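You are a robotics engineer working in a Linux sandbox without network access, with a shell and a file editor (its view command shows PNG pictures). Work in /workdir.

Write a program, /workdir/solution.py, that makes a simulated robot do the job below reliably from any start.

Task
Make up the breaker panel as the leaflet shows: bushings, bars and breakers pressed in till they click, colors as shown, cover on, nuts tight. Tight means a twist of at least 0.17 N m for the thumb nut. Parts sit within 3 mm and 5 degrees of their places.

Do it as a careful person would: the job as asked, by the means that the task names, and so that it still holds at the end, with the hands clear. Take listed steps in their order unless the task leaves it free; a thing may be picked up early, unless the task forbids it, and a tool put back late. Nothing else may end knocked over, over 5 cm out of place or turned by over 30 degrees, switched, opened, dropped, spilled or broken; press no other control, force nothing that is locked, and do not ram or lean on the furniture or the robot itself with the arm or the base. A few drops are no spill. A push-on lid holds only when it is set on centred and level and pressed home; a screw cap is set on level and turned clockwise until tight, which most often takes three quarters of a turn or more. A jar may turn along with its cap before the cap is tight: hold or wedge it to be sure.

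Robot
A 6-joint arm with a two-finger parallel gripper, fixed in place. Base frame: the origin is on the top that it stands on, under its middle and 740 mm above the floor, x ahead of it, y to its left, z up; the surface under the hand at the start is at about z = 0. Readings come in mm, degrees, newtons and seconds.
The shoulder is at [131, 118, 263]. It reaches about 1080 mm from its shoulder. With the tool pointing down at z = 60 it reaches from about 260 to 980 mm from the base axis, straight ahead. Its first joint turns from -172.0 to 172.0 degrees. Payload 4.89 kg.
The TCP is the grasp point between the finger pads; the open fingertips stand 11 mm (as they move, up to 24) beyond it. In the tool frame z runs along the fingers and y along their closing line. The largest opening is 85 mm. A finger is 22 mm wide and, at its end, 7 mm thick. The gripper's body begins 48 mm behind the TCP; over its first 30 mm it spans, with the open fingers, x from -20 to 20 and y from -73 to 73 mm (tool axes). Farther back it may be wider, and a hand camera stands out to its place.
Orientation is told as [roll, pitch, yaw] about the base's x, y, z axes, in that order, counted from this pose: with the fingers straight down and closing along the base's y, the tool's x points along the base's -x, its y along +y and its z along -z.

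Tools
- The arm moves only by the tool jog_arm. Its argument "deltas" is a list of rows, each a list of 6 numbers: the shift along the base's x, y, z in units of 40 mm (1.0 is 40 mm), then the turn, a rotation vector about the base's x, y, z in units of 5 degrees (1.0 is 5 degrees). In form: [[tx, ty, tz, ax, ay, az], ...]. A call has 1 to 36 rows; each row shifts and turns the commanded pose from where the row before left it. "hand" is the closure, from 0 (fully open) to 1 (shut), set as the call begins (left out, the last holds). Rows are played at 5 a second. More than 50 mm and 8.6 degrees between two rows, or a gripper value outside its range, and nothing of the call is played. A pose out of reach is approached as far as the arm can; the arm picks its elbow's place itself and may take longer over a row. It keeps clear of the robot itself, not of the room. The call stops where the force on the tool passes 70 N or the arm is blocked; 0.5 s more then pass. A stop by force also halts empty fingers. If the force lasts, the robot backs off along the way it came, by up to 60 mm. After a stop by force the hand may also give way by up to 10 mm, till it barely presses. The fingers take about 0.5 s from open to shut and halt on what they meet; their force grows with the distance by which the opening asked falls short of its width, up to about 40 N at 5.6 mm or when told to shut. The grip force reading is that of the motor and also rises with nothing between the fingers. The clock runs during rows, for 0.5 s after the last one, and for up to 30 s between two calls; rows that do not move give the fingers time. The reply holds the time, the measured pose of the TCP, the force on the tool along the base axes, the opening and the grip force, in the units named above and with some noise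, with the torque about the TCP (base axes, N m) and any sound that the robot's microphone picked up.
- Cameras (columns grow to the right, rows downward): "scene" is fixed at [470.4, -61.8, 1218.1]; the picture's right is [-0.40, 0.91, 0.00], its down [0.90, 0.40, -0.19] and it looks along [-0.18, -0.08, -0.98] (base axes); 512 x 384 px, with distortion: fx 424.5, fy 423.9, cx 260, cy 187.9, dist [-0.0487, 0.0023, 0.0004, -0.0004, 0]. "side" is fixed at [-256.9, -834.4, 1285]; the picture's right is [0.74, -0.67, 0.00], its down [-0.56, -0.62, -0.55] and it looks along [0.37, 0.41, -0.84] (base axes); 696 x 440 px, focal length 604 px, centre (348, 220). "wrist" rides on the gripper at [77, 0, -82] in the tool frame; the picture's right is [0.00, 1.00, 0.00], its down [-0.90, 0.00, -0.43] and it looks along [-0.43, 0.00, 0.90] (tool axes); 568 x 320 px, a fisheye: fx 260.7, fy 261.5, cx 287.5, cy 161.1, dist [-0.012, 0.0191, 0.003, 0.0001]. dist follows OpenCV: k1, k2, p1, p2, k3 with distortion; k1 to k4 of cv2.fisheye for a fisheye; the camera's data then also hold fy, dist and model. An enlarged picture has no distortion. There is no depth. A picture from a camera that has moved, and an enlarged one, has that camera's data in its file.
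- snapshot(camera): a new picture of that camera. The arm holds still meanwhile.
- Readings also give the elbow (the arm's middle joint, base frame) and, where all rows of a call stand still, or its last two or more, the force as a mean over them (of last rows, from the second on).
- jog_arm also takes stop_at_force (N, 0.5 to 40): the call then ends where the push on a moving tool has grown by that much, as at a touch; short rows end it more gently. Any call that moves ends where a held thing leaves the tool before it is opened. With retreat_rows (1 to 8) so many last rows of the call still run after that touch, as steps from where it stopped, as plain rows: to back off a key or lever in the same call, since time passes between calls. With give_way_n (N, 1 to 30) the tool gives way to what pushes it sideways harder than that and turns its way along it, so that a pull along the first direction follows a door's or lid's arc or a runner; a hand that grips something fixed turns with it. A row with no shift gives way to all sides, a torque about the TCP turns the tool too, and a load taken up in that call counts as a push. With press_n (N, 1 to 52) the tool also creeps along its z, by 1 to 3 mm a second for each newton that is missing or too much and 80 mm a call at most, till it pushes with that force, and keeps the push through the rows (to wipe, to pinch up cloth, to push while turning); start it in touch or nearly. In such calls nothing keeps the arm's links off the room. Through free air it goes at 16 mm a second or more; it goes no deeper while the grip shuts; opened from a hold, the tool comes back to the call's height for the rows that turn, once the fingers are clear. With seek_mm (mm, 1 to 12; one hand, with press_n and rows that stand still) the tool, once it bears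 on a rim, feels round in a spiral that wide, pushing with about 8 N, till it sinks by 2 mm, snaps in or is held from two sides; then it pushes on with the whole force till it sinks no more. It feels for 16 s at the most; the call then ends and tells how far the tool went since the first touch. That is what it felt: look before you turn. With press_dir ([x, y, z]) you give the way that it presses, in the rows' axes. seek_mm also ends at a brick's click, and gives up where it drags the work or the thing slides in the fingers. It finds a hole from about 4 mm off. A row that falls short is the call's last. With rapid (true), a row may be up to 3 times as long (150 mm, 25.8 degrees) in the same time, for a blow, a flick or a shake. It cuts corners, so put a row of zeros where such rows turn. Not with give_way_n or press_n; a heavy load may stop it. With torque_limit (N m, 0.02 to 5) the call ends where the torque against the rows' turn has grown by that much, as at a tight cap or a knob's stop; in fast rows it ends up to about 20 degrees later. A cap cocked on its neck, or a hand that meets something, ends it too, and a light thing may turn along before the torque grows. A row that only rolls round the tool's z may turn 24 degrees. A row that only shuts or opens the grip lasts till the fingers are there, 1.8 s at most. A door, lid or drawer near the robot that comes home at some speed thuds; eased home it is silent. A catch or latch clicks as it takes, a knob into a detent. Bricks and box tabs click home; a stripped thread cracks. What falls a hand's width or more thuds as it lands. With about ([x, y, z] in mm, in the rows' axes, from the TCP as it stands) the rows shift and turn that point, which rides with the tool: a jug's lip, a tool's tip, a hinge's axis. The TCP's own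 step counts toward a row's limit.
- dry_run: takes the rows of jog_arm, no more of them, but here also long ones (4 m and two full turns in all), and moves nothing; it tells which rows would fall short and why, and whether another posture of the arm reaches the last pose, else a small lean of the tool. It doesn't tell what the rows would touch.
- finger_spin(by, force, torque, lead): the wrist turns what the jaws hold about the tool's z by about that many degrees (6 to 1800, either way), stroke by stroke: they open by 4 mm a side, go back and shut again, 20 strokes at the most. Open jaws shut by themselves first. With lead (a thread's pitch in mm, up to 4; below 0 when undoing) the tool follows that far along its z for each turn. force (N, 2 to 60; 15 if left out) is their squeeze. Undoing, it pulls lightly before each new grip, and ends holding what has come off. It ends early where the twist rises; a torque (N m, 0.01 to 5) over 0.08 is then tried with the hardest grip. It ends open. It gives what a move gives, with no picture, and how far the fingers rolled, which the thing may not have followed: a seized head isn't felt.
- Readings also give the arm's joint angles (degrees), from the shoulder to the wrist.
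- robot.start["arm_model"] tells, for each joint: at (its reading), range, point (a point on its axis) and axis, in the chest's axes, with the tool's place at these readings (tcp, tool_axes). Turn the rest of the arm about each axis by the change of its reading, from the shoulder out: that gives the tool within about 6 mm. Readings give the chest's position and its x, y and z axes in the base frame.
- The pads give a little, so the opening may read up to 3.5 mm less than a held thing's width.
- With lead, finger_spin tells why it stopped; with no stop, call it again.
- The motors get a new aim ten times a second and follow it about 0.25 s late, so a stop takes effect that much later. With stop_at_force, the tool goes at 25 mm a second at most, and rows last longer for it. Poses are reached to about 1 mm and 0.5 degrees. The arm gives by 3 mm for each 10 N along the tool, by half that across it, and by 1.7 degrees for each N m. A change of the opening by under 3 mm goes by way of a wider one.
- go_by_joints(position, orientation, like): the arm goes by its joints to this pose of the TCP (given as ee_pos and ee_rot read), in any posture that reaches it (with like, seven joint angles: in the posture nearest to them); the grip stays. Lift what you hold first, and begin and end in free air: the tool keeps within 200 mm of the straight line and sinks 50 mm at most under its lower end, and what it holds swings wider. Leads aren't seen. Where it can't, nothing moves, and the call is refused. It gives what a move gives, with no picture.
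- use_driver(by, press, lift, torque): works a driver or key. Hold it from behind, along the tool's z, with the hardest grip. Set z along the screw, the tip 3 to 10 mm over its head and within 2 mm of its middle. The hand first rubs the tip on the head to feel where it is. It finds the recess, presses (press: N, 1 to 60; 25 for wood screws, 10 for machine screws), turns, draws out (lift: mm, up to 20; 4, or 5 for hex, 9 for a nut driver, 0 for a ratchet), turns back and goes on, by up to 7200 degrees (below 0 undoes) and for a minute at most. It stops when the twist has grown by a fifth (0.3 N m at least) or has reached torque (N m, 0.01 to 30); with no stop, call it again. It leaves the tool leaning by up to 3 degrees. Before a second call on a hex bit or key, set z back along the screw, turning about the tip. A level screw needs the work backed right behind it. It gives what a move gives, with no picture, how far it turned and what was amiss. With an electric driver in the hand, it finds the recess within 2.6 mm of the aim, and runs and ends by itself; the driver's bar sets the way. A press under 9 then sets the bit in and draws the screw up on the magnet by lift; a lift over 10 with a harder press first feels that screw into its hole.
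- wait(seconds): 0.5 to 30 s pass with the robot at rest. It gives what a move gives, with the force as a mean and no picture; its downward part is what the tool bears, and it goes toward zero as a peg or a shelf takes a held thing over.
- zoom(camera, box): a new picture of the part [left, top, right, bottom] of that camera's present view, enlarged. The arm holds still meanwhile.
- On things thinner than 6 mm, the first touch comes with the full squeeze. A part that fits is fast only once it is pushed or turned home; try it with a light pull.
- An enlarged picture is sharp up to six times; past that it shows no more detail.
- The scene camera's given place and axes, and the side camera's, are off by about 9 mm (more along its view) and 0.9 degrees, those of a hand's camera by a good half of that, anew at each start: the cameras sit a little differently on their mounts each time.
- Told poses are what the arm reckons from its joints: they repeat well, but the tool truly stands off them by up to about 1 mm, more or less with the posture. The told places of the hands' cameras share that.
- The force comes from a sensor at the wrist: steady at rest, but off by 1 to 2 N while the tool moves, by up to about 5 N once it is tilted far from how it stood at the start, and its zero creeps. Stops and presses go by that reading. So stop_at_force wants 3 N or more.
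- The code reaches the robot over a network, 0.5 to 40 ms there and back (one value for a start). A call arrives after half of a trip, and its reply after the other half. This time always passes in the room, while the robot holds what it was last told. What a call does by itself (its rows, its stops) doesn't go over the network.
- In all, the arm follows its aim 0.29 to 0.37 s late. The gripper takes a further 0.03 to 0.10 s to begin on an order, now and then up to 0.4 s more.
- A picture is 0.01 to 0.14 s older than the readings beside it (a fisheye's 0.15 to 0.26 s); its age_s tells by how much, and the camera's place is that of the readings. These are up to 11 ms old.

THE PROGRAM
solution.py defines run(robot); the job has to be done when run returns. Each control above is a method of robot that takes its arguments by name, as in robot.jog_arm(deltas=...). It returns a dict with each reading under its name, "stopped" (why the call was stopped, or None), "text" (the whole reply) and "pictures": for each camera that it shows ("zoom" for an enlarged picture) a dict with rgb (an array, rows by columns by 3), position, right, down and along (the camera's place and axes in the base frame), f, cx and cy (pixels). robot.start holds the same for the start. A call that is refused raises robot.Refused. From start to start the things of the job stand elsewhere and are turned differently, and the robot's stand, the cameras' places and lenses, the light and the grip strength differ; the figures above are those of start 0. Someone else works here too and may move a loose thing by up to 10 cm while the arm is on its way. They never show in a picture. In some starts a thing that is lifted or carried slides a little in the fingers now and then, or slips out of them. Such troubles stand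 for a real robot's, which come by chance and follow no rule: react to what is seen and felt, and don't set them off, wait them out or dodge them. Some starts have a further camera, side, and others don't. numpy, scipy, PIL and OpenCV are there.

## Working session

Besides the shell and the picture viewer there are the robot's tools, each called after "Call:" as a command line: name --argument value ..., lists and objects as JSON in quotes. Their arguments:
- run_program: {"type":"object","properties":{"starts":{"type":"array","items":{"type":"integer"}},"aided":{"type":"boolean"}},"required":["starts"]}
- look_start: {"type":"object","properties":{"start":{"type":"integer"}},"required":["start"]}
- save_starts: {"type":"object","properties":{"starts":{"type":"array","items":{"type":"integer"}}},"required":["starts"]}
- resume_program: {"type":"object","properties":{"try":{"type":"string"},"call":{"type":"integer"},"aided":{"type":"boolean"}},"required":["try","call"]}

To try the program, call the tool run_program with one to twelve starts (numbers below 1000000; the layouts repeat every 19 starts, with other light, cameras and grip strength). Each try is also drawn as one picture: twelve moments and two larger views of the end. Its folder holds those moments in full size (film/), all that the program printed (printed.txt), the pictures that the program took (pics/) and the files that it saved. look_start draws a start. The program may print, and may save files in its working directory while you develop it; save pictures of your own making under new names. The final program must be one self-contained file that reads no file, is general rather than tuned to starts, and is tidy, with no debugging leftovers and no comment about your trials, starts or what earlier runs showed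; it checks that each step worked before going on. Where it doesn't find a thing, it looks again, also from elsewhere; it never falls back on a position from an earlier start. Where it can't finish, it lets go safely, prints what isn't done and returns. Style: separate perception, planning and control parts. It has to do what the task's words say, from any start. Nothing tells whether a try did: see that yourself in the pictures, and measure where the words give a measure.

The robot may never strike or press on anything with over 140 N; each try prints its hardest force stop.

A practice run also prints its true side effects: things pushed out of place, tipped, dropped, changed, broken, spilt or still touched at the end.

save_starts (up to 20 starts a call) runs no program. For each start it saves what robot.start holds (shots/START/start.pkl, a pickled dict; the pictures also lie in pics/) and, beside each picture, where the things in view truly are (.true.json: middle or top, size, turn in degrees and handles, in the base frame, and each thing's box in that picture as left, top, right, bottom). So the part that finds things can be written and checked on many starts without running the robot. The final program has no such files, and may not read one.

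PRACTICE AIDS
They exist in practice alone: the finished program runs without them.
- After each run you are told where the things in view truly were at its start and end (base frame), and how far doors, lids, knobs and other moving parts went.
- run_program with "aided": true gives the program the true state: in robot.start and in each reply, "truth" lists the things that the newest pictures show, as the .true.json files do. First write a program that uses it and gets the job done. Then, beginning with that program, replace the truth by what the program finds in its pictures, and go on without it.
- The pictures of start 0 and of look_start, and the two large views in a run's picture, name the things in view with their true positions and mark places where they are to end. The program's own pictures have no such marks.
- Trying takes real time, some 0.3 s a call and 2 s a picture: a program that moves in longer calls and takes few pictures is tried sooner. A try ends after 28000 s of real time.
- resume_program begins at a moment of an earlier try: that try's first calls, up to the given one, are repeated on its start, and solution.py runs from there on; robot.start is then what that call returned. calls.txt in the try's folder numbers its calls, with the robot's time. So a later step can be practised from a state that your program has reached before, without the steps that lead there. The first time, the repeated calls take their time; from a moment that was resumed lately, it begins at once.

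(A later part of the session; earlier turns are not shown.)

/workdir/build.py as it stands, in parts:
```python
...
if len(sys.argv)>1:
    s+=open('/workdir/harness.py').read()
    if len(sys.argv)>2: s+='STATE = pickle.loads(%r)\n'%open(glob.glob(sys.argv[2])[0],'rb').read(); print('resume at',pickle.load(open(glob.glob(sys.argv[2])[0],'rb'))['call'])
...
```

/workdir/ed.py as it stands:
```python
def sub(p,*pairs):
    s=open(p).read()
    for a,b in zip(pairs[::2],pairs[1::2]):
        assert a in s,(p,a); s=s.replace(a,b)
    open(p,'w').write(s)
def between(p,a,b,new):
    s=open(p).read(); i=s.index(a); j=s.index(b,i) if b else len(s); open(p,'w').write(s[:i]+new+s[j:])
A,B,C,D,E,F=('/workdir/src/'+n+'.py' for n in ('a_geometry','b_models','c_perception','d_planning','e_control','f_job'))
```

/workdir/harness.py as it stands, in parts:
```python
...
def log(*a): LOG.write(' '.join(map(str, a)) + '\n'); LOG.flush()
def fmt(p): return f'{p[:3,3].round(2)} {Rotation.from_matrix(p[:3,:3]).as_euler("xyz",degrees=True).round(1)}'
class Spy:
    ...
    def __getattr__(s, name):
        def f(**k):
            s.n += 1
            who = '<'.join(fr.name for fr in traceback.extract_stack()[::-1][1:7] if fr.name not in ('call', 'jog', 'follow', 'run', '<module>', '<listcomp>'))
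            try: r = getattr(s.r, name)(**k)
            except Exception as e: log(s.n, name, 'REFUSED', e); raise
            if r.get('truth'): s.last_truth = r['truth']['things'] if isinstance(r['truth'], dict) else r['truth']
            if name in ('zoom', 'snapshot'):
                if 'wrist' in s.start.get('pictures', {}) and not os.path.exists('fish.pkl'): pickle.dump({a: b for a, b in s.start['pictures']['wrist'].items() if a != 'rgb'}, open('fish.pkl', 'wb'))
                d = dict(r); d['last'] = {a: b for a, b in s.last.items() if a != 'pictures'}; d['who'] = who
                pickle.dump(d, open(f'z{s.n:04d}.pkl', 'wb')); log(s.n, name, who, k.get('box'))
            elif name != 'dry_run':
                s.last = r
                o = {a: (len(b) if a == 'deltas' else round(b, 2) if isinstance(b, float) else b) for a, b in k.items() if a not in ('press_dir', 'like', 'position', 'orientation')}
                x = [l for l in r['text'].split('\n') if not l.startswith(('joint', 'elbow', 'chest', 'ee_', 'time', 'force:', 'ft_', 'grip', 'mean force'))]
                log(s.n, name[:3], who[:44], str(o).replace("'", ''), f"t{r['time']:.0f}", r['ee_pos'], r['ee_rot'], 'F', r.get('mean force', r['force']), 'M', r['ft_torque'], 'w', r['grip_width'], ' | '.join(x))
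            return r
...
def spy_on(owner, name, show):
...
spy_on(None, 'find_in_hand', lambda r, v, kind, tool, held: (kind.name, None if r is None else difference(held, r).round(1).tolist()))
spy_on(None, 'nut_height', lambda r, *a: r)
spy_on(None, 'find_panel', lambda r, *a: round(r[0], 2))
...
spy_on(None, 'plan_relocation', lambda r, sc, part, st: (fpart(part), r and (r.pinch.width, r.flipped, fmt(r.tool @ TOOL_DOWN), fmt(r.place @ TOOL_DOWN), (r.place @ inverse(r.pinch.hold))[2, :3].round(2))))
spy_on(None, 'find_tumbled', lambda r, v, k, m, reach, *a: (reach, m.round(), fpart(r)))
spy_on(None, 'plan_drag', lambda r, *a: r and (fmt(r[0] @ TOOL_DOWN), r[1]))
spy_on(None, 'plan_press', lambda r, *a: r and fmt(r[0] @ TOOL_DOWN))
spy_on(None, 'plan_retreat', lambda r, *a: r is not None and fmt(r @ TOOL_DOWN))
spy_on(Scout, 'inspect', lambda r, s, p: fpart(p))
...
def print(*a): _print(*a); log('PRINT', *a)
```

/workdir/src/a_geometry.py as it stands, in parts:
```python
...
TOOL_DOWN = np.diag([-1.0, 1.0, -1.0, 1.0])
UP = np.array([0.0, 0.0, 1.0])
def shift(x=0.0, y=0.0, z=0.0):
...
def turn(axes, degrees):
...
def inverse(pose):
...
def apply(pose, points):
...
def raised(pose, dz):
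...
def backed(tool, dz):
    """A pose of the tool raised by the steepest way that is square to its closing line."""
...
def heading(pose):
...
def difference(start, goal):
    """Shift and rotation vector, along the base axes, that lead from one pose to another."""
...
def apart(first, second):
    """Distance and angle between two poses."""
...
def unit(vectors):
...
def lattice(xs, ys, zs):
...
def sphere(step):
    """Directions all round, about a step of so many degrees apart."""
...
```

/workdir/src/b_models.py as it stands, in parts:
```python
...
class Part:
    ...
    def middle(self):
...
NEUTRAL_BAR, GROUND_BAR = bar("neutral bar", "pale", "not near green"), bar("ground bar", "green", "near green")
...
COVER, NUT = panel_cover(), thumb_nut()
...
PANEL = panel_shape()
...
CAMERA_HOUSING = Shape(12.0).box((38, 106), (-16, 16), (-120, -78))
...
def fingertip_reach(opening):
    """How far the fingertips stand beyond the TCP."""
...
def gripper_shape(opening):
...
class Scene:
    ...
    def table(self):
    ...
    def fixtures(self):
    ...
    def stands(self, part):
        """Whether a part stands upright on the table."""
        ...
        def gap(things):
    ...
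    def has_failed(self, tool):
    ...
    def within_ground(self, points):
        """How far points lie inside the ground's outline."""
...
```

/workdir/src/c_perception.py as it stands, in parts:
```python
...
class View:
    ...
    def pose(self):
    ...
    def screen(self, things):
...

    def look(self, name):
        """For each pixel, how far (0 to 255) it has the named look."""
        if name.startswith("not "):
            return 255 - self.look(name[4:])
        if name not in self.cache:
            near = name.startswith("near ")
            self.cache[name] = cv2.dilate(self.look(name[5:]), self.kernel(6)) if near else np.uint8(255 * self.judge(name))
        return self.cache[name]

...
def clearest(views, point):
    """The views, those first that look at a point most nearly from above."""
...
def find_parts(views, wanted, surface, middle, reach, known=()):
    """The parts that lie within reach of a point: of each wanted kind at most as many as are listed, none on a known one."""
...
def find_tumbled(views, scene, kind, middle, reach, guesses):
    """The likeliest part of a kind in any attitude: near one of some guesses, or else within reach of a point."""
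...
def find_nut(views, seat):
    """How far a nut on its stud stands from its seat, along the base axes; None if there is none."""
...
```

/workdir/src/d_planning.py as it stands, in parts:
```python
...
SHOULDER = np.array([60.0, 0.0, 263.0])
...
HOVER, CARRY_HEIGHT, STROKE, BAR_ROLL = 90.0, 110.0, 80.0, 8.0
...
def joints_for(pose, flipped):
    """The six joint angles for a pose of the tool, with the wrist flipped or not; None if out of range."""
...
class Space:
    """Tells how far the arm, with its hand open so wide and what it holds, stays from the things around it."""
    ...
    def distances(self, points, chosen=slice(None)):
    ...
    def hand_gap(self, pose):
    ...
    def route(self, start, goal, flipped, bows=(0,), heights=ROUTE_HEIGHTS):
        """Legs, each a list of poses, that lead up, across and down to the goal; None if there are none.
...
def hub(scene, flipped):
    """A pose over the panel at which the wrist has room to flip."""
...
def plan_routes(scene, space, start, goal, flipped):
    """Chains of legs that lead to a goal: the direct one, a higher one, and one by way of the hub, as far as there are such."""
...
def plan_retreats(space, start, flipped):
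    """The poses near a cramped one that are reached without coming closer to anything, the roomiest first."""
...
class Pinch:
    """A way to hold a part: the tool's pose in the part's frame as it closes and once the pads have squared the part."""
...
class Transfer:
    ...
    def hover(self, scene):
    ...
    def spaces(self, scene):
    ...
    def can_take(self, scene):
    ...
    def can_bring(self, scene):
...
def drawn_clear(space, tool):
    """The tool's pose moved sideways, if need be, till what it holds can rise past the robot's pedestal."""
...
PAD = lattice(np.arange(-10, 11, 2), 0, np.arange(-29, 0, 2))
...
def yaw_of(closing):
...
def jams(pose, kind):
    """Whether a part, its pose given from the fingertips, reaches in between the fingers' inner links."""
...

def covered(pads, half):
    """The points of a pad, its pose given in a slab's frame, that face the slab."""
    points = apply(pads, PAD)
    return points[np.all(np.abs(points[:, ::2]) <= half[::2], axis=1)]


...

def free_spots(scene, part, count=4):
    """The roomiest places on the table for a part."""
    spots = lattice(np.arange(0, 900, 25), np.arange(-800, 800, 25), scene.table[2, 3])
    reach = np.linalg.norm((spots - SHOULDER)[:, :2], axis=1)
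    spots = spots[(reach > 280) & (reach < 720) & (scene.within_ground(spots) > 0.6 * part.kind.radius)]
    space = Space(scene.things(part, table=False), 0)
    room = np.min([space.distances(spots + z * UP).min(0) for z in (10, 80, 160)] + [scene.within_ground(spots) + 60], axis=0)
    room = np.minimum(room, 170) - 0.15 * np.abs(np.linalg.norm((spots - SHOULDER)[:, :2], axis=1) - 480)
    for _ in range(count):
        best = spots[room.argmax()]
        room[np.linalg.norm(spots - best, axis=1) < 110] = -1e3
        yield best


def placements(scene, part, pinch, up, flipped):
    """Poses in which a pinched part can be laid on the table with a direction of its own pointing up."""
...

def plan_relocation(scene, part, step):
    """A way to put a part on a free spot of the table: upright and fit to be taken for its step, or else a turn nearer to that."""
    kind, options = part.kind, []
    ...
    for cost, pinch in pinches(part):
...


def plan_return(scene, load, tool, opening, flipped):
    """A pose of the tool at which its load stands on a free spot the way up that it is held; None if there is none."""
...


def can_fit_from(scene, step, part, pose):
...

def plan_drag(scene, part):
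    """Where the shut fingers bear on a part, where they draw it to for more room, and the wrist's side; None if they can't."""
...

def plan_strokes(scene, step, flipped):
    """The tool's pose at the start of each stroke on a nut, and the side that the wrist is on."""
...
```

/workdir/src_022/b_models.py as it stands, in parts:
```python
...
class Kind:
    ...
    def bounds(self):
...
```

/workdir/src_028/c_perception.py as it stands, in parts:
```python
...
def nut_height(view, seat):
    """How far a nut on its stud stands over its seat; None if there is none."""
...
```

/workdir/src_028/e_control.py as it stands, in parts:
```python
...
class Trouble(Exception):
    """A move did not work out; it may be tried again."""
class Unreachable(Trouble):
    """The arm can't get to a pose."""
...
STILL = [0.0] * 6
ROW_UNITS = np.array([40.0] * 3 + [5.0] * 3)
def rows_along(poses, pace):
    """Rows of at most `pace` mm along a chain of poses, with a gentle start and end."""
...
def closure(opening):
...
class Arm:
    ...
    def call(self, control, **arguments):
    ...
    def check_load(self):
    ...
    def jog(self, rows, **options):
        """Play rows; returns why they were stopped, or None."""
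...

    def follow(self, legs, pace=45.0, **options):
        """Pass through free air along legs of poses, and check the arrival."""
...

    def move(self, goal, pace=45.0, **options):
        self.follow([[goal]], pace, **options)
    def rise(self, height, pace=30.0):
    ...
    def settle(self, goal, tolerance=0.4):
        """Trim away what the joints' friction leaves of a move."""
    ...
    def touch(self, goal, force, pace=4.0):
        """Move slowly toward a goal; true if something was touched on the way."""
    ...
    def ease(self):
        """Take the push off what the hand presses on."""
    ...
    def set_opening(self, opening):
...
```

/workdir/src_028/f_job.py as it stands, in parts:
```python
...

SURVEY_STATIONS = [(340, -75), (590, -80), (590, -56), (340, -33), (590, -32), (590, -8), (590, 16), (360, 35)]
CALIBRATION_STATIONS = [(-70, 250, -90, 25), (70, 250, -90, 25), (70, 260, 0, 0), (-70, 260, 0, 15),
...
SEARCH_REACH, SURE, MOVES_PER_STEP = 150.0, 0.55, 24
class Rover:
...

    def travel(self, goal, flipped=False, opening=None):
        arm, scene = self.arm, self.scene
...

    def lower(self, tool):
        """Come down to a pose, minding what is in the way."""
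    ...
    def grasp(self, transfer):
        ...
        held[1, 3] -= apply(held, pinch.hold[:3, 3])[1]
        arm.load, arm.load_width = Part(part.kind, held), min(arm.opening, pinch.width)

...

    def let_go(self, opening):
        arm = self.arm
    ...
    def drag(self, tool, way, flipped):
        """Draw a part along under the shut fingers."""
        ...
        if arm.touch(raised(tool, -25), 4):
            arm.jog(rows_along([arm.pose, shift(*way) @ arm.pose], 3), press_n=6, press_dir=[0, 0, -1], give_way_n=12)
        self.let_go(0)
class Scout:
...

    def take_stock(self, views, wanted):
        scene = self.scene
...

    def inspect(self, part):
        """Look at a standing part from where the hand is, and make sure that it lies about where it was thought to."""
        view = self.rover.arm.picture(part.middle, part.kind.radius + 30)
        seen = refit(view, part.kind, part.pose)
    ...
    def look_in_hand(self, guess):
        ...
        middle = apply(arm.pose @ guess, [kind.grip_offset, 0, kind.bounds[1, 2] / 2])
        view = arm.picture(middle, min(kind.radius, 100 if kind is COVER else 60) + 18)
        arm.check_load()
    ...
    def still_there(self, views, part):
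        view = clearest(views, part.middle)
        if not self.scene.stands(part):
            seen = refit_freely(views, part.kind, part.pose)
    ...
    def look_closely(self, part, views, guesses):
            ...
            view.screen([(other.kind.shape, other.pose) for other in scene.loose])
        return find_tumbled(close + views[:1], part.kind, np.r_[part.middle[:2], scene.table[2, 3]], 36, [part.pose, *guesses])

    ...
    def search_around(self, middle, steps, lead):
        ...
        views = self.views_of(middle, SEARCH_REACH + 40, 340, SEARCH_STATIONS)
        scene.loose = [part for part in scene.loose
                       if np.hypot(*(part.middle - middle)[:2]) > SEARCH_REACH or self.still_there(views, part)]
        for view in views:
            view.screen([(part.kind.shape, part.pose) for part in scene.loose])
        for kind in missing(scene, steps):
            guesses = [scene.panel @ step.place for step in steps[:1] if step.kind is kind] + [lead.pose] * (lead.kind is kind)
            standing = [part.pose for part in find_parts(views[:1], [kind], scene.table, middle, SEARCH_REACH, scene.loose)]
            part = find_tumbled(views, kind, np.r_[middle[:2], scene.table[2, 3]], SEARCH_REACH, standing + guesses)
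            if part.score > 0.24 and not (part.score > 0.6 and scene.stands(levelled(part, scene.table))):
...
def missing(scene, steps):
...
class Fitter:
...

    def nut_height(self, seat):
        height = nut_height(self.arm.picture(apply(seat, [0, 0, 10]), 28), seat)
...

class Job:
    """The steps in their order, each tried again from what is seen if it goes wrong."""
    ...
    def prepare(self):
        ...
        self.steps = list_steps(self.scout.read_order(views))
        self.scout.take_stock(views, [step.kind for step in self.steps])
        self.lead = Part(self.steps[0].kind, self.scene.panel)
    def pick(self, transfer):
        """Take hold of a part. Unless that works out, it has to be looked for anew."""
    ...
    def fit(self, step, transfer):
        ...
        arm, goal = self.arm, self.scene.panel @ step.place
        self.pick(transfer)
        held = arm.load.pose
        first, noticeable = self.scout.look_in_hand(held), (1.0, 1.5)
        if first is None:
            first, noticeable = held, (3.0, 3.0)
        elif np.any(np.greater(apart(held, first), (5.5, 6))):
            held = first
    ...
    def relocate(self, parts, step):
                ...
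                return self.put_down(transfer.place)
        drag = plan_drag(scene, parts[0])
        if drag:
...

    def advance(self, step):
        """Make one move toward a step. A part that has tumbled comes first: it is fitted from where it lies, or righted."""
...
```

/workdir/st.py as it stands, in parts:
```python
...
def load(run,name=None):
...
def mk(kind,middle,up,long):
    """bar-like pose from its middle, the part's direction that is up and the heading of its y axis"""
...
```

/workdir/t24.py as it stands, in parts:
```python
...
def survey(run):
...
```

```bash
cd /workdir && export OMP_NUM_THREADS=1 OPENBLAS_NUM_THREADS=1; python - <<'EOF'
from ed import *
between(D,'def covered','def free_spots','''def covered(pads, half, level):
    """Where a closing pad, its pose given in a slab's frame, meets the slab's face that lies at some level."""
    points = apply(pads, PAD)
    points += np.outer((level - points[:, 1]) / pads[1, 1], pads[:3, 1])
    return points[np.all(np.abs(points[:, ::2]) <= half[::2], axis=1)]


def pinches(part):
    """Ways to pinch a part however it lies, with their costs. The closing line may be rolled out of square with its faces."""
    kind = part.kind
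    rolls = range(-32, 33, 8 if kind.family == "bar" else 16) if kind.period else [0]
    for (frame, half), sign, roll in itertools.product(kind.slabs, (-1, 1), rolls):
        closing, width = sign * (part.pose @ frame)[:3, 1], 2 * half[1]
        slope = np.degrees(np.arcsin(np.clip(closing[2], -1, 1)))
        if abs(slope + roll) > 42:
            continue
        aims = lattice(*(np.linspace(3 - size, size - 3, min(7, int(size / 8) * 2 + 3)) if size > 5 else 0 for size in half * [1, 0, 1]))
        back, centre = shift(z=-fingertip_reach(width)), apply(inverse(frame), kind.bounds.mean(0))
        for lean in range(-40, 61, 10):
            grasp, hold = (inverse(part.pose @ frame) @ turn("z", yaw_of(closing)) @ turn("x", angle) @ turn("y", lean) @ TOOL_DOWN
                           for angle in (slope + roll, slope))
            for aim, depth in itertools.product(aims, (3,) if len(aims) > 10 else (3, 1, -1)):
                grasp[:3, 3], hold[:3, 3] = aim + depth * grasp[:3, 2], aim + depth * hold[:3, 2]
                contact = min((covered(grasp, half, side * half[1]) for side in (-1, 1)), key=len)
                if len(contact) >= 9 and not jams(inverse(frame @ hold), kind):
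                    lever = np.linalg.norm((centre - contact.mean(0))[::2])
                    cost = 400 / len(contact) + 0.3 * lever + 0.8 * abs(roll) + 0.2 * abs(slope + roll) + (lean / 20) ** 2
                    yield cost, Pinch(frame @ grasp @ back, frame @ hold @ back, width, min(85, width + 14 + 0.3 * abs(roll)))


''')
between(D,'def plan_relocation','def plan_return','''def regrasps(part):
    """Pairs of a pinch and the direction of the part's that it can bring up, those first that get it nearest to upright."""
    kind, options = part.kind, []
    ranks, ups = (np.array(column) for column in zip(*kind.rests))
    floors = (kind.corners @ ups.T).min(0)
    hand = functools.lru_cache()(lambda width: np.vstack([gripper_shape(width).corners(), CAMERA_HOUSING.corners()]))
    for cost, pinch in pinches(part):
        heights = (apply(pinch.hold, hand(pinch.width)) @ ups.T).min(0) - floors
        leans = np.degrees(np.arccos(np.clip(-ups @ pinch.hold[:3, 2], -1, 1)))
        costs = 100 * ranks + (leans / 20) ** 2 + 60 * np.abs(ups @ pinch.hold[:3, 1]) + 1e3 * ((heights < 1.5) | (leans > 62))
        if costs.min() < 1e3:
            narrow = replace(pinch, opening=pinch.width + 0.55 * (pinch.opening - pinch.width))
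            options += [(cost + costs.min() + extra, one, ups[costs.argmin()]) for extra, one in ((0, pinch), (20, narrow))]
    return [option[1:] for option in sorted(options, key=lambda option: option[0])]


def plan_relocation(scene, part, step):
    """A way to put a part on a free spot of the table: upright and fit to be taken for its step, or else a turn nearer to that."""
    space, refused = functools.lru_cache()(lambda opening, without: Space(scene.things(without), opening)), set()
    for pinch, up in regrasps(part):
        tool, around = part.pose @ pinch.grasp, space(round(pinch.opening), None)
        sort = (*tool[:3, :3].round(1).ravel(), *np.round(tool[:3, 3] / 25), *up)
        if sort in refused or not all(around.hand_gap(backed(tool, dz)) > 1.5 for dz in (0, 12, 25, 40)) or scene.has_failed(tool):
            continue
        if not all(space(round(opening), part).hand_gap(tool) > 0.5 for opening in np.linspace(pinch.width + 1, pinch.opening, 4)[:3]):
            continue
        refused.add(sort)
        for transfer in (Transfer(part, pinch, side) for side in (False, True)):
            if not (around.gap(tool, transfer.flipped) > 0 and transfer.can_take(scene)):
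                continue
            for goal in itertools.islice(placements(scene, part, pinch, up, transfer.flipped), 12):
                transfer.place = goal @ pinch.hold
                if transfer.can_bring(scene) and (up[2] < 1 or can_fit_from(scene, step, part, goal)):
                    return transfer
    return None


''')
between(D,'def plan_drag','def plan_strokes','''def drags(scene, part):
    """Shifts along the table that may give a part more room overhead, the best first. One that is blocked may roll it over."""
    things, points = scene.things(part, table=False), apply(part.pose, part.kind.shape.points) + 2.5 * UP
    space, found = Space(things, 0), []
    cone = np.vstack([radius * sphere(25)[sphere(25)[:, 2] > 0.2] for radius in (30, 60, 100)])

    def sunk(way):
        return -min(shape.distance(apply(inverse(pose), points + way)).min() for shape, pose in things)

    for angle in range(0, 360, 45):
        way = turn("z", heading(scene.panel) + angle)[:3, 0]
        free = len(list(itertools.takewhile(lambda run: sunk(run * way) < max(0, sunk(0)) + 1, range(1, 61))))
        end = part.middle + min(60, free + 8) * way
        room = np.minimum(space.distances(end + cone).min(0), 25).mean()
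        room += 0.1 * min(0, np.hypot(*(end - SHOULDER)[:2]) - 360) + 0.1 * min(0, scene.within_ground(end) + 20)
        found.append((room, min(60, free + 20) * way))
    return [way for _, way in sorted(found, key=lambda option: -option[0])]


def bearings(part):
    """Points on top of a part that a finger can bear on: at its middle and, on a long one, toward its ends."""
    points, reach = apply(part.pose, part.kind.shape.points), np.ptp(part.kind.bounds, axis=0)
    along = part.pose[:3, reach.argmax()] * reach.max()
    for share in (0, 0.3, -0.3) if reach.max() > 100 else (0,):
        near = points[np.abs((points - part.middle - share * along) @ unit(along)) < max(12, 0.5 * np.median(reach))]
        yield near[near[:, 2] > near[:, 2].max() - 2].mean(0)


def plan_drag(scene, part):
    """Where the shut fingers bear on a part, how far they draw it for more room, and the wrist's side; None if they can't."""
    space = Space(scene.things(part, table=False), 0)
    stances = list(itertools.product((0, 20, -20, 35, -35), range(0, 360, 30), (False, True)))
    for way, top, (lean, yaw, side) in itertools.product(drags(scene, part), list(bearings(part)), stances):
        tool = shift(*top) @ turn("z", heading(scene.panel) + yaw) @ turn("y", lean) @ TOOL_DOWN
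        tool = tool @ shift(10 * np.sign(tool[2, 0].round(2)), 0, -fingertip_reach(0))
        if scene.has_failed(shift(*part.middle + way)) or scene.has_failed(tool):
            continue
        path = [shift(*share * way) @ raised(tool, dz) for share, dz in ((0, 0), (0.5, 0), (1, 0), (0, 40), (1, 40))]
        if all(space.gap(pose, side) > 1.5 for pose in path) and all(space.route(pose, hub(scene, side), side) for pose in path[3:]):
            return tool, way, side
    return None


''')
# ---- control
between(E,'    def follow(self','    def move(self','''    def reaches(self, poses):
        """Whether the robot itself holds that the arm can pass through some poses."""
        chain = [self.pose] + [poses[index] for index in np.linspace(len(poses) - 1, 0, min(36, len(poses))).astype(int)[::-1]]
        try:
            reply = self.robot.dry_run(deltas=[(step / ROW_UNITS).tolist() for step in map(difference, chain, chain[1:])])
        except self.robot.Refused:
            return False
        return "would fall short" not in reply["text"]

    def check_reach(self):
        if "out of reach" in self.reading["text"]:
            raise Unreachable("a pose is out of the arm's reach")

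    def follow(self, legs, pace=45.0, **options):
        """Pass through free air along legs of poses, and check the arrival."""
        rows, here = [], self.pose
        for leg in legs:
            if max(apart(here, leg[-1])) > 0.2:
                rows += rows_along([here, *leg], pace) + [STILL]
                here = leg[-1]
        stopped = self.jog(rows or [STILL], **options)
        self.check_load()
        distance, angle = apart(self.pose, here)
        if stopped:
            raise Trouble(f"the arm was stopped: {stopped}")
        if distance > 6 or angle > 3:
            raise Unreachable(f"the arm fell short by {distance:.0f} mm and {angle:.0f} degrees")

''')
sub(E,'''    def check_reach(self):
        if "out of reach" in self.reading["text"]:
            raise Unreachable("a pose is out of the arm's reach")

''','')
# ---- job
sub(F,'[(340, -75), (590, -80), (590, -56), (340, -33), (590, -32), (590, -8), (590, 16), (360, 35)]','[(340, -75), (590, -84), (630, -68), (590, -52), (340, -33), (590, -30), (590, -8), (590, 16), (360, 35)]')
between(F,'    def travel(self','    def look(self','''    def route(self, space, goal):
        arm = self.arm
        return next((legs for legs in plan_routes(self.scene, space, arm.pose, goal, arm.flipped) if arm.reaches(sum(legs, []))), None)

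    def retreat(self):
        """Get out of a cramped posture; false if it isn't one or that doesn't work."""
        arm, space = self.arm, self.space()
        if space.gap(arm.pose, arm.flipped) >= 15 and arm.reaches([raised(arm.pose, 100)]):
            return False
        roomier = next((pose for pose in plan_retreats(space, arm.pose, arm.flipped) if arm.reaches([pose])), None)
        return roomier is not None and not arm.touch(roomier, 10)

    def flip(self):
        """Bring the wrist to its other side."""
        arm, flipped = self.arm, self.arm.flipped
        goal = hub(self.scene, not flipped)
        for dz in (0, 40, 80):
            self.travel(raised(hub(self.scene, flipped), dz), flipped)
            try:
                return arm.flip(raised(goal, dz), joints_for(raised(goal, dz), not flipped))
            except Trouble as trouble:
                print(f"flipping the wrist: {trouble}")
        raise Unreachable("the wrist can't be flipped")

    def travel(self, goal, flipped=False, opening=None):
        arm = self.arm
        if flipped != arm.flipped:
            self.flip()
        space = self.space(opening or 0)
        legs = self.route(space, goal) or (self.retreat() and self.route(space, goal))
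        if not legs:
            raise Unreachable("no clear way for the arm")
        arm.follow(legs, 32.0 if arm.load else 45.0, **({} if opening is None else {"hand": closure(opening)}))

''')
between(F,'    def lower(self','    def let_go(self','''    def lower(self, tool, slack=0.0):
        """Come down to a pose, or to within some slack of it if something is in the way."""
        arm = self.arm
        over = backed(tool, min(40, arm.pose[2, 3] - tool[2, 3]))
        legs = [[raised(over, arm.pose[2, 3] - over[2, 3])], [over], [tool]]
        if not arm.reaches(sum(legs, [])):
            raise Unreachable("the arm can't get down there")
        arm.follow(legs[:1])
        if not any(arm.touch(pose, 7) for pose in ([over] if abs(tool[2, 1]) > 0.05 else []) + [tool]):
            arm.settle(tool)
        elif apart(arm.pose, tool)[0] < slack:
            arm.ease()
        else:
            raise Trouble("the hand met something on its way down")

    def grasp(self, transfer):
        """Close the fingers on a part from over it."""
        arm, part, pinch = self.arm, transfer.part, transfer.pinch
        self.lower(transfer.tool, 0 if self.scene.stands(part) else 3)
        arm.set_opening(0)
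        if part.kind.family == "bar" and pinch.width == part.kind.grip_width and self.scene.stands(part) and arm.opening > 6:
            arm.set_opening(pinch.width + 3.5)
            arm.touch(raised(transfer.tool, -6), 4, pace=1.5)
            if arm.opening > pinch.width + 4.7:
                arm.rise(3.0, pace=3.0)
            arm.set_opening(0)
        if not max(4, 0.35 * pinch.width) < arm.opening < pinch.opening - 1.5:
            raise Trouble(f"the fingers missed the {part.kind.name}")
        held = inverse(arm.pose) @ transfer.tool @ inverse(pinch.hold)
        held[1, 3] -= apply(held, pinch.hold[:3, 3])[1]
        arm.load, arm.load_width = Part(part.kind, held), min(arm.opening, part.kind.least_width)

    def carry(self, tool):
        """Lift the load clear and bring it over a pose of the tool."""
        arm, space = self.arm, self.space()
        start, lifted = arm.pose, backed(arm.pose, 30)
        clear = drawn_clear(space, lifted)
        if arm.touch(lifted, 20):
            arm.touch(start, 25)
            self.let_go(min(85, arm.opening + 8))
            raise Trouble("it is caught on something")
        if apart(lifted, clear)[0] > 1:
            arm.touch(clear, 10)
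        self.travel(space.lifted(tool, CARRY_HEIGHT), arm.flipped)

''')
sub(F,'min(arm.opening, part.kind.least_width)','min(arm.opening, pinch.width)',
'''press_n=6, press_dir=[0, 0, -1], give_way_n=12)''','''press_n=7, press_dir=[0, 0, -1], stop_at_force=25)''')
between(F,'    def take_stock','    def inspect','''    def take_stock(self, views, steps):
        """Find the parts that the steps need; while some are missing, the table is surveyed again from other stations."""
        scene = self.scene
        for round_ in range(3):
            views = views + (self.survey(round_) if round_ else [])
            for view in views[-len(SURVEY_STATIONS):]:
                view.screen(scene.fixtures())
            scene.loose = find_parts(views, [step.kind for step in steps], scene.table, scene.panel[:3, 3], 620)
            if not missing(scene, steps):
                break
        corners = [apply(part.pose, part.kind.corners) for part in scene.loose] + [apply(scene.panel, PANEL.corners())]
        scene.ground = ConvexHull(np.vstack(corners)[:, :2]).equations

    def picture(self, target, radius):
        view = self.rover.arm.picture(target, radius)
        view.screen(self.scene.fixtures())
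        return view

''')
sub(F,'self.scout.take_stock(views, [step.kind for step in self.steps])','self.scout.take_stock(views, self.steps)',
'view = self.rover.arm.picture(part.middle, part.kind.radius + 30)','view = self.picture(part.middle, part.kind.radius + 30)',
'view = arm.picture(middle, min(kind.radius','view = self.picture(middle, min(kind.radius',
'view = clearest(views, part.middle)\n','view = clearest(views, part.middle)[0]\n',
'find_tumbled(close + views[:1], part.kind, np.r_[part.middle[:2], scene.table[2, 3]], 36,','find_tumbled(close + views[:1], scene, part.kind, part.middle, 36,',
'find_tumbled(views, kind, np.r_[middle[:2], scene.table[2, 3]], SEARCH_REACH,','find_tumbled(views, scene, kind, middle, SEARCH_REACH,',
'''        scene.loose = [part for part in scene.loose
                       if np.hypot(*(part.middle - middle)[:2]) > SEARCH_REACH or self.still_there(views, part)]
''','''        gone = [part for part in scene.loose if np.hypot(*(part.middle - middle)[:2]) < SEARCH_REACH and not self.still_there(views, part)]
        scene.loose = [part for part in scene.loose if part not in gone]
''',
''' + [lead.pose] * (lead.kind is kind)
''','''
            guesses += [part.pose for part in [lead, *gone] if part.kind is kind]
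''')
between(F,'    def nut_height(self','class Job','''    def sight_nut(self, seat, start):
        """How far a nut stands from its seat, as seen from both ends of a stroke."""
        views = []
        for tool in (start @ turn("z", STROKE), start):
            self.arm.move(tool)
            views.append(self.arm.picture(apply(seat, [0, 0, 10]), 28))
        offset = find_nut(views, seat)
        if offset is None:
            raise Trouble("the nut isn't on its stud")
        return offset

    def run_down(self, seat, start):
        """Turn a nut down to its seat in light strokes that keep clear of the toggles."""
        arm = self.arm
        for _ in range(4):
            height = self.sight_nut(seat, start)[2]
            if height < 0.6:
                break
            for _ in range(int(360 * (height - 0.2) / STROKE)):
                arm.jog([STILL] * 2 + [[0, 0, 0, 0, 0, -STROKE / 20]] * 4, hand=closure(NUT.grip_width - 2))
                back = difference(arm.pose, start) / ROW_UNITS * [0.2, 0.2, 0.2, 0, 0, 0.25]
                arm.jog([STILL] * 2 + [back.tolist()] * 4, hand=closure(29.5))

    def tighten(self, step):
        """Centre the hand on a nut, run it down and twist it tight."""
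        arm, seat = self.arm, self.scene.panel @ step.place
        start, flipped = plan_strokes(self.scene, step, arm.flipped)
        self.rover.travel(raised(start, 30), flipped, 30)
        start = shift(*self.sight_nut(seat, raised(start, 30))[:2]) @ start
        self.rover.lower(start)
        self.run_down(seat, start)
        for torque in [0.27] * 12 + [0.22] * 4:
            arm.move(start)
            arm.call("finger_spin", by=STROKE - 5, lead=1.0, force=35, torque=torque)
            if "rose to the torque" in arm.reading["text"]:
                break
        else:
            raise Trouble("the nut doesn't get tight")
        if self.sight_nut(seat, start)[2] > 1.8:
            raise Trouble("the nut is tight but not down on the cover")
        arm.rise(30)


''')
sub(F,'''        self.pick(transfer)
        held = arm.load.pose
''','''        self.pick(transfer)
        if not -4.5 < arm.opening - step.kind.grip_width < 8:
            arm.load = None
            raise Trouble(f"the fingers missed the {step.kind.name}")
        held = arm.load.pose
''')
between(F,'        drag = plan_drag(scene','    def advance','''        part, drag = parts[0], plan_drag(scene, parts[0])
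        scene.loose.remove(part)
        self.lead = part
        if drag is None:
            scene.failed.clear()
            raise Trouble(f"the {part.kind.name} can't be got hold of")
        scene.failed += [drag[0], shift(*part.middle + drag[1])]
        self.lead = Part(part.kind, shift(*drag[1] / 2) @ part.pose)
        return self.rover.drag(*drag)

''')
sub('harness.py',"spy_on(None, 'nut_height', lambda r, *a: r)","spy_on(None, 'find_nut', lambda r, *a: r)",
"lambda r, v, k, m, reach, *a:","lambda r, v, sc, k, m, reach, *a:",
"spy_on(None, 'plan_retreat', lambda r, *a: r is not None and fmt(r @ TOOL_DOWN))","spy_on(None, 'plan_retreats', lambda r, *a: (len(r), r and fmt(r[0] @ TOOL_DOWN)))",
"            elif name != 'dry_run':","            elif name == 'dry_run':\n                if 'fall short' in r['text']: log(s.n, 'DRY', who[:44], r['text'][-260:])\n            else:")
EOF
cat > t15.py <<'EOF'
from st import *
for run,part in (('46',None),('49',None),('44',mk(NEUTRAL_BAR,[132.6,-268.5,7.5],[1,0,.06],-5))):
    sc,steps,d=load(run,'a8' if run=='44' else None)
    if part: sc.loose.append(part)
    part=[p for p in sc.loose if not sc.stands(p)][-1]; print(run,part.middle,part.pose[2,:3],part.pose[:3,1])
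    t=time.time(); r=plan_relocation(sc,part,steps[0]); print('  reloc',time.time()-t, r and (r.pinch.width,r.pinch.opening,r.flipped,r.tool[:3,3],r.tool[:3,2],(r.place@inverse(r.pinch.hold))[2,:3]))
    t=time.time(); print('  drags',np.round(drags(sc,part))[:,:2].tolist()); r=plan_drag(sc,part); print('  drag',time.time()-t,r and (r[0][:3,3],r[0][:3,2],r[1],r[2]))
EOF
python t15.py
```

```text
46 [ 242.75 -224.68   32.59] [ 0.33 -0.   -0.94] [-0.01 -1.   -0.  ]
  reloc 26.24049973487854 None
  drags [[-0.0, -60.0], [15.0, -15.0], [20.0, -0.0], [15.0, 15.0], [-21.0, -21.0], [-27.0, 0.0], [-21.0, 21.0], [0.0, 60.0]]
  drag 1.262817621231079 (array([ 246.59, -224.74,   69.7 ]), array([ 0.,  0., -1.]), array([ -0., -60.,   0.]), False)
49 [ 216.24 -207.27   36.64] [-0.99  0.1  -0.02] [-0.07  0.99  0.1 ]
  reloc 8.518020868301392 None
  drags [[35.0, -35.0], [41.0, 0.0], [0.0, -60.0], [35.0, 35.0], [-42.0, -42.0], [-0.0, 47.0], [-60.0, -0.0], [-42.0, 42.0]]
  drag 5.890178203582764 None
44 [ 132.6 -268.5    7.5] [1.   0.   0.06] [0.09 1.   0.  ]
  reloc 4.226209402084351 None
  drags [[0.0, -60.0], [-42.0, -43.0], [43.0, -42.0], [-60.0, -0.0], [57.0, 0.0], [-43.0, 42.0], [-0.0, 60.0], [42.0, 43.0]]
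  drag 3.9948220252990723 (array([ 138.04, -268.98,   39.29]), array([ 0.,  0., -1.]), array([  0.13, -60.  ,   0.  ]), True)
```

```bash
cd /workdir && export OMP_NUM_THREADS=1 OPENBLAS_NUM_THREADS=1; cat > t25.py <<'EOF'
from st import *
def stages(sc,part,step):
    space=functools.lru_cache()(lambda o,w:Space(sc.things(w),o)); n=Counter(); ex=[]
    n['pinches']=len(list(pinches(part))); best=(-1,)
    for pinch,up in regrasps(part):
        n['regr']+=1; tool=part.pose@pinch.grasp; ar=space(round(pinch.opening),None)
        g=ar.hand_gap(tool)
        if g>best[0]: best=(g,tool[:3,3].round(),tool[:3,2].round(2),pinch.width,pinch.opening)
        if g<=1.5: continue
        n['at']+=1
        if not all(ar.hand_gap(backed(tool,dz))>1.5 for dz in (12,25,40)): continue
        n['way']+=1
        if not all(space(round(o),part).hand_gap(tool)>0.5 for o in np.linspace(pinch.width+1,pinch.opening,4)[:3]): continue
        n['sweep']+=1
        for side in (False,True):
            if ar.gap(tool,side)>0:
                n['arm']+=1
                if n['arm']<40:
                    t=Transfer(part,pinch,side); e,l=t.spaces(sc)
                    ex.append((tool[:3,3].round().tolist(),tool[:3,2].round(2).tolist(),side,bool(e.route(t.hover(sc),hub(sc,side),side)),bool(l.route(drawn_clear(l,backed(tool,30)),hub(sc,side),side))))
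    print(dict(n),best); print(*ex[:6],sep='\n')
if __name__=='__main__':
  for run,part in (('46',None),('49',None),('44',mk(NEUTRAL_BAR,[132.6,-268.5,7.5],[1,0,.06],-5))):
    sc,steps,d=load(run,'a8' if run=='44' else None)
    if part: sc.loose.append(part)
    part=[p for p in sc.loose if not sc.stands(p)][-1]; print(run,part.middle,part.pose[:3,2],sc.panel[:3,3]); stages(sc,part,steps[0])
EOF
python t25.py
```

```text
46 [ 242.75 -224.68   32.59] [ 0.33 -0.   -0.94] [ 293.86 -191.02    1.05]
{'pinches': 5629, 'regr': 9558, 'at': 24, 'way': 24} (4.27194361928855, array([ 245., -190.,   61.]), array([-0.22,  0.  , -0.98]), np.float64(15.799999999999976), np.float64(39.39999999999998))

49 [ 216.24 -207.27   36.64] [ 1.    0.08 -0.02] [ 294.69 -188.83    1.22]
{'pinches': 2504, 'regr': 4202} (0.17392928522889406, array([ 209., -195.,   55.]), array([ 0.19,  0.78, -0.59]), np.float64(22.00000000000002), np.float64(43.20000000000002))

44 [ 132.6 -268.5    7.5] [-0.99  0.09  0.06] [ 293.35 -189.64    0.61]
{'pinches': 2654, 'regr': 4440, 'at': 8, 'way': 8, 'sweep': 8} (1.6768436199478276, array([ 128., -268.,   30.]), array([ 0.22, -0.02, -0.98]), np.float64(22.00000000000002), np.float64(32.34000000000002))
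```

```bash
cd /workdir && export OMP_NUM_THREADS=1 OPENBLAS_NUM_THREADS=1; cat > t26.py <<'EOF'
from st import *
sc,steps,d=load('46'); part=[p for p in sc.loose if not sc.stands(p)][-1]
seen=set()
for pinch,up in regrasps(part):
    T=part.pose@pinch.grasp
    if abs(T[1,2])>.02 or abs(T[1,3]+225)>3 or T[1,0]<0: continue
    s=Space(sc.things(),round(pinch.opening)); D=s.distances(apply(T,s.hand)); i,j=np.unravel_index(D.argmin(),D.shape)
    sw=[round(Space(sc.things(part),round(o)).hand_gap(T),1) for o in np.linspace(pinch.width+1,pinch.opening,4)[:3]]
    print(pinch.width.round(1),round(pinch.opening),T[:3,2].round(2),apply(T,[0,0,fingertip_reach(pinch.width)]).round(1),D.min().round(1),s.lows[i],s.highs[i],apply(T,s.hand[j]).round(),sw)
EOF
python t26.py | head -40
```

```text
15.8 30 [ 0.33 -0.   -0.94] [ 243.  -224.7   31.7] 0.0 [-130. -220.   68.] [155. 130. 102.] [ 154. -210.   72.] [0.0, 0.0, 0.0]
9.6 24 [ 0.33 -0.   -0.94] [ 245.7 -224.7   24.2] 0.0 [-130. -220.   68.] [155. 130. 102.] [ 142. -209.  101.] [0.0, 0.0, 0.0]
15.8 30 [ 0.33 -0.   -0.94] [ 242.1 -224.7   34.5] 0.0 [-130. -220.   68.] [155. 130. 102.] [ 153. -210.   74.] [0.0, 0.0, 0.0]
9.6 24 [ 0.33 -0.   -0.94] [ 245.  -224.7   26.1] 0.0 [-130. -220.   68.] [155. 130. 102.] [ 144. -209.   94.] [0.0, 0.0, 0.0]
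15.8 32 [ 0.2  -0.   -0.98] [ 242.6 -224.7   31.6] 0.0 [ -97. -165.    0.] [-95. 165.  82.] [ 197. -238.   65.] [0.0, 0.0, 0.0]
15.8 30 [ 0.33 -0.   -0.94] [ 241.1 -224.7   37.2] 0.0 [-130. -220.   68.] [155. 130. 102.] [ 152. -210.   77.] [0.0, 0.0, 0.0]
9.6 26 [ 0.2  -0.   -0.98] [ 245.3 -224.7   24.1] 0.0 [-108. -177.    0.] [122. 177.  20.] [ 228. -235.   21.] [0.0, 0.0, 0.0]
15.8 32 [ 0.2  -0.   -0.98] [ 241.7 -224.7   34.4] 0.0 [-130. -220.   68.] [155. 130. 102.] [ 155. -219.   98.] [0.0, 0.0, 0.0]
15.8 32 [ 0.46 -0.01 -0.89] [ 243.4 -224.7   31.9] 0.0 [-130. -220.   68.] [155. 130. 102.] [ 130. -209.   93.] [0.0, 0.0, 0.0]
9.6 26 [ 0.2  -0.   -0.98] [ 244.9 -224.7   26. ] 0.0 [ -97. -165.    0.] [-95. 165.  82.] [ 197. -238.   59.] [0.0, 0.0, 0.0]
9.6 26 [ 0.46 -0.01 -0.89] [ 246.1 -224.7   24.4] 0.0 [-130. -220.   68.] [155. 130. 102.] [ 132. -209.   86.] [0.0, 0.0, 0.0]
15.8 35 [ 0.06 -0.   -1.  ] [ 242.2 -224.7   31.6] 0.0 [ -97. -165.    0.] [-95. 165.  82.] [ 198. -238.   70.] [0.0, 0.0, 0.0]
9.6 24 [ 0.33 -0.   -0.94] [ 244.4 -224.7   28. ] 0.0 [-130. -220.   68.] [155. 130. 102.] [ 143. -209.   96.] [0.0, 0.0, 0.0]
15.8 32 [ 0.46 -0.01 -0.89] [ 242.5 -224.7   34.6] 0.0 [-130. -220.   68.] [155. 130. 102.] [ 151. -210.   69.] [0.0, 0.0, 0.0]
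9.6 26 [ 0.46 -0.01 -0.89] [ 245.2 -224.7   26.1] 0.0 [-130. -220.   68.] [155. 130. 102.] [ 131. -209.   88.] [0.0, 0.0, 0.0]
9.6 28 [ 0.06 -0.   -1.  ] [ 244.9 -224.7   24. ] 0.0 [ -43. -144.    0.] [ 43. 144.  27.] [ 261. -236.   26.] [0.0, 0.0, 0.0]
15.8 35 [ 0.06 -0.   -1.  ] [ 241.3 -224.7   34.3] 0.0 [ -97. -165.    0.] [-95. 165.  82.] [ 197. -238.   72.] [0.0, 0.0, 0.0]
9.6 26 [ 0.2  -0.   -0.98] [ 244.5 -224.7   28. ] 0.0 [ -97. -165.    0.] [-95. 165.  82.] [ 197. -210.   61.] [0.0, 0.0, 0.0]
15.8 35 [ 0.58 -0.01 -0.82] [ 243.8 -224.7   32.1] 0.0 [-130. -220.   68.] [155. 130. 102.] [ 123. -209.   77.] [0.0, 0.0, 0.0]
15.8 32 [ 0.2  -0.   -0.98] [ 240.7 -224.7   37.1] 0.0 [-130. -220.   68.] [155. 130. 102.] [ 154. -219.  100.] [0.0, 0.0, 0.0]
9.6 26 [ 0.46 -0.01 -0.89] [ 244.2 -224.7   27.9] 0.0 [-130. -220.   68.] [155. 130. 102.] [ 130. -209.   89.] [0.0, 0.0, 0.0]
15.8 37 [-0.08  0.   -1.  ] [ 241.8 -224.7   31.6] 0.5 [ -97. -165.    0.] [-95. 165.  82.] [ 199. -238.   78.] [0.0, 0.0, 0.0]
15.8 23 [ 0.33 -0.   -0.94] [ 243.  -224.7   31.7] 0.0 [-130. -220.   68.] [155. 130. 102.] [ 142. -209.  100.] [0.0, 0.0, 0.0]
15.8 32 [ 0.46 -0.01 -0.89] [ 241.5 -224.7   37.4] 0.0 [-130. -220.   68.] [155. 130. 102.] [ 150. -210.   72.] [0.0, 0.0, 0.0]
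9.6 28 [ 0.06 -0.   -1.  ] [ 244.8 -224.7   26. ] 0.0 [ -43. -144.    0.] [ 43. 144.  27.] [ 261. -236.   28.] [0.0, 0.0, 0.0]
9.6 28 [ 0.58 -0.01 -0.82] [ 246.4 -224.7   24.6] 0.0 [-130. -220.   68.] [155. 130. 102.] [ 125. -209.   70.] [0.0, 0.0, 0.0]
9.6 31 [-0.08  0.   -1.  ] [ 244.5 -224.7   24. ] 0.0 [ -43. -144.    0.] [ 43. 144.  27.] [ 262. -236.   23.] [0.0, 0.0, 0.0]
15.8 35 [ 0.58 -0.01 -0.82] [ 242.8 -224.7   34.9] 0.0 [-130. -220.   68.] [155. 130. 102.] [ 122. -209.   80.] [0.0, 0.0, 0.0]
15.8 35 [ 0.06 -0.   -1.  ] [ 240.3 -224.7   37.1] 0.0 [ -97. -165.    0.] [-95. 165.  82.] [ 198. -238.   83.] [0.2, 0.0, 0.4]
9.6 17 [ 0.33 -0.   -0.94] [ 245.7 -224.7   24.2] 0.0 [-130. -220.   68.] [155. 130. 102.] [ 142. -209.  101.] [0.0, 0.0, 0.0]
15.8 23 [ 0.33 -0.   -0.94] [ 242.1 -224.7   34.5] 0.0 [-130. -220.   68.] [155. 130. 102.] [ 155. -215.   80.] [0.0, 0.0, 0.0]
15.8 37 [-0.08  0.   -1.  ] [ 240.8 -224.7   34.3] 0.0 [ -97. -165.    0.] [-95. 165.  82.] [ 198. -238.   80.] [0.0, 0.0, 0.1]
9.6 17 [ 0.33 -0.   -0.94] [ 245.  -224.7   26.1] 0.0 [-130. -220.   68.] [155. 130. 102.] [ 144. -209.   94.] [0.0, 0.0, 0.0]
15.8 25 [ 0.2  -0.   -0.98] [ 242.6 -224.7   31.6] 0.0 [ -97. -165.    0.] [-95. 165.  82.] [ 199. -233.   65.] [0.0, 0.0, 0.0]
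15.8 23 [ 0.33 -0.   -0.94] [ 241.1 -224.7   37.2] 0.0 [-130. -220.   68.] [155. 130. 102.] [ 154. -215.   83.] [0.0, 0.0, 0.0]
9.6 28 [ 0.58 -0.01 -0.82] [ 245.3 -224.7   26.2] 0.0 [-130. -220.   68.] [155. 130. 102.] [ 124. -209.   71.] [0.0, 0.0, 0.0]
9.6 31 [-0.08  0.   -1.  ] [ 244.6 -224.7   26. ] 0.0 [ -43. -144.    0.] [ 43. 144.  27.] [ 262. -236.   25.] [0.0, 0.0, 0.0]
9.6 19 [ 0.2  -0.   -0.98] [ 245.3 -224.7   24.1] 0.0 [-108. -177.    0.] [122. 177.  20.] [ 229. -230.   21.] [0.0, 0.0, 0.0]
15.8 25 [ 0.2  -0.   -0.98] [ 241.7 -224.7   34.4] 0.0 [-130. -220.   68.] [155. 130. 102.] [ 155. -219.   98.] [0.0, 0.0, 0.0]
15.8 25 [ 0.46 -0.01 -0.89] [ 243.4 -224.7   31.9] 0.0 [-130. -220.   68.] [155. 130. 102.] [ 130. -209.   93.] [0.0, 0.0, 0.0]Exception ignored on flushing sys.stdout:
BrokenPipeError: [Errno 32] Broken pipe
```

```bash
cd /workdir && export OMP_NUM_THREADS=1 OPENBLAS_NUM_THREADS=1; cat > t27.py <<'EOF'
from st import *
sc,steps,d=load('46'); sc.loose=[p for p in sc.loose if sc.stands(p)]
def laid(ang,x,y,z):
    R=turn('y',ang); pts=apply(R,NEUTRAL_BAR.corners); return Part(NEUTRAL_BAR,shift(x-(pts[:,0].min()+pts[:,0].max())/2,y,z-pts[:,2].min())@R)
def one(a):
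    ang,y=a; out=[]
    p0=laid(ang,225,y,28); R=[(pi,up) for pi,up in regrasps(p0) if abs((p0.pose@pi.grasp)[1,2])<.2 and min(abs(apply(pi.hold,[0,0,24])[1]-k) for k in (-33,0,33))<6]
    space=functools.lru_cache()(lambda o:Space(sc.things(),o)); own=functools.lru_cache()(lambda o:Space([(p0.kind.shape,p0.pose)],o))
    R=[(pi,up) for pi,up in R if own(round(pi.opening)).hand_gap(p0.pose@pi.grasp)>1.2]
    for x in range(210,243,4):
        p=laid(ang,x,y,28); best=(0,0)
        for pi,up in R:
            T=p.pose@pi.grasp; g=space(round(pi.opening)).hand_gap(T)
            if g<=best[0]: continue
            g=min([g]+[space(round(o)).hand_gap(T)+1 for o in np.linspace(pi.width+1,pi.opening,4)[:3]]+[space(round(pi.opening)).hand_gap(backed(T,dz)) for dz in (12,25)])
            if g>best[0] and any(space(round(pi.opening)).gap(T,f)>0 for f in (False,True)): best=(g,np.degrees(np.arcsin(-T[0,2])))
        out.append(f'{x}:{best[0]:.1f}@{best[1]:.0f}')
    return f'ang {ang} y {y} n {len(R)}  '+' '.join(out)
from multiprocessing import Pool
for r in Pool(2).imap(one,[(a,y) for y in (-215,-135) for a in (0,90,107,-90,-107,180)]): print(r,flush=True)
EOF
time python t27.py
```

```text
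ang 0 y -215 n 1068  210:1.0@-0 214:0.1@-0 218:0.7@32 222:4.7@32 226:6.5@16 230:6.6@16 234:7.5@8 238:7.7@8 242:8.3@8
ang 90 y -215 n 564  210:1.0@-0 214:1.0@-8 218:0.0@0 222:0.0@0 226:0.0@0 230:0.0@0 234:0.1@-8 238:1.0@8 242:1.0@8
ang 107 y -215 n 642  210:1.0@1 214:1.0@1 218:0.4@-15 222:0.0@0 226:0.2@9 230:0.0@0 234:0.0@0 238:1.0@17 242:1.0@17
ang -90 y -215 n 564  210:1.0@0 214:1.0@-8 218:0.0@0 222:0.0@0 226:0.0@0 230:0.0@0 234:0.0@0 238:1.0@8 242:1.0@8
ang -107 y -215 n 642  210:1.0@-17 214:1.0@-9 218:0.0@0 222:0.0@0 226:0.0@0 230:0.0@0 234:0.0@0 238:0.0@0 242:0.1@7
ang 180 y -215 n 1230  210:1.0@-0 214:0.1@-0 218:0.0@-0 222:1.3@32 226:3.0@24 230:3.6@16 234:4.1@8 238:5.7@8 242:6.9@8
ang 0 y -135 n 1068  210:0.0@0 214:0.0@0 218:0.7@32 222:4.7@32 226:6.5@16 230:6.6@16 234:7.5@8 238:7.7@8 242:8.3@8
ang 90 y -135 n 564  210:0.0@0 214:0.0@0 218:0.0@0 222:0.0@0 226:0.0@0 230:0.0@0 234:0.0@0 238:1.0@8 242:1.0@8
ang 107 y -135 n 642  210:0.0@0 214:0.0@0 218:0.0@0 222:0.0@0 226:0.2@9 230:0.0@0 234:0.0@0 238:1.0@17 242:1.0@17
ang -90 y -135 n 564  210:0.0@0 214:0.0@0 218:0.0@0 222:0.0@0 226:0.0@0 230:0.0@0 234:0.0@0 238:1.0@8 242:1.0@8
ang -107 y -135 n 642  210:0.0@0 214:0.0@0 218:0.0@0 222:0.0@0 226:0.0@0 230:0.0@0 234:0.0@0 238:0.0@0 242:0.1@7
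ang 180 y -135 n 1230  210:0.0@0 214:0.0@0 218:0.0@0 222:1.3@32 226:3.0@24 230:3.6@16 234:4.1@8 238:5.7@8 242:6.9@8
real	1m57.777s
user	2m40.169s
sys	0m48.519s
```

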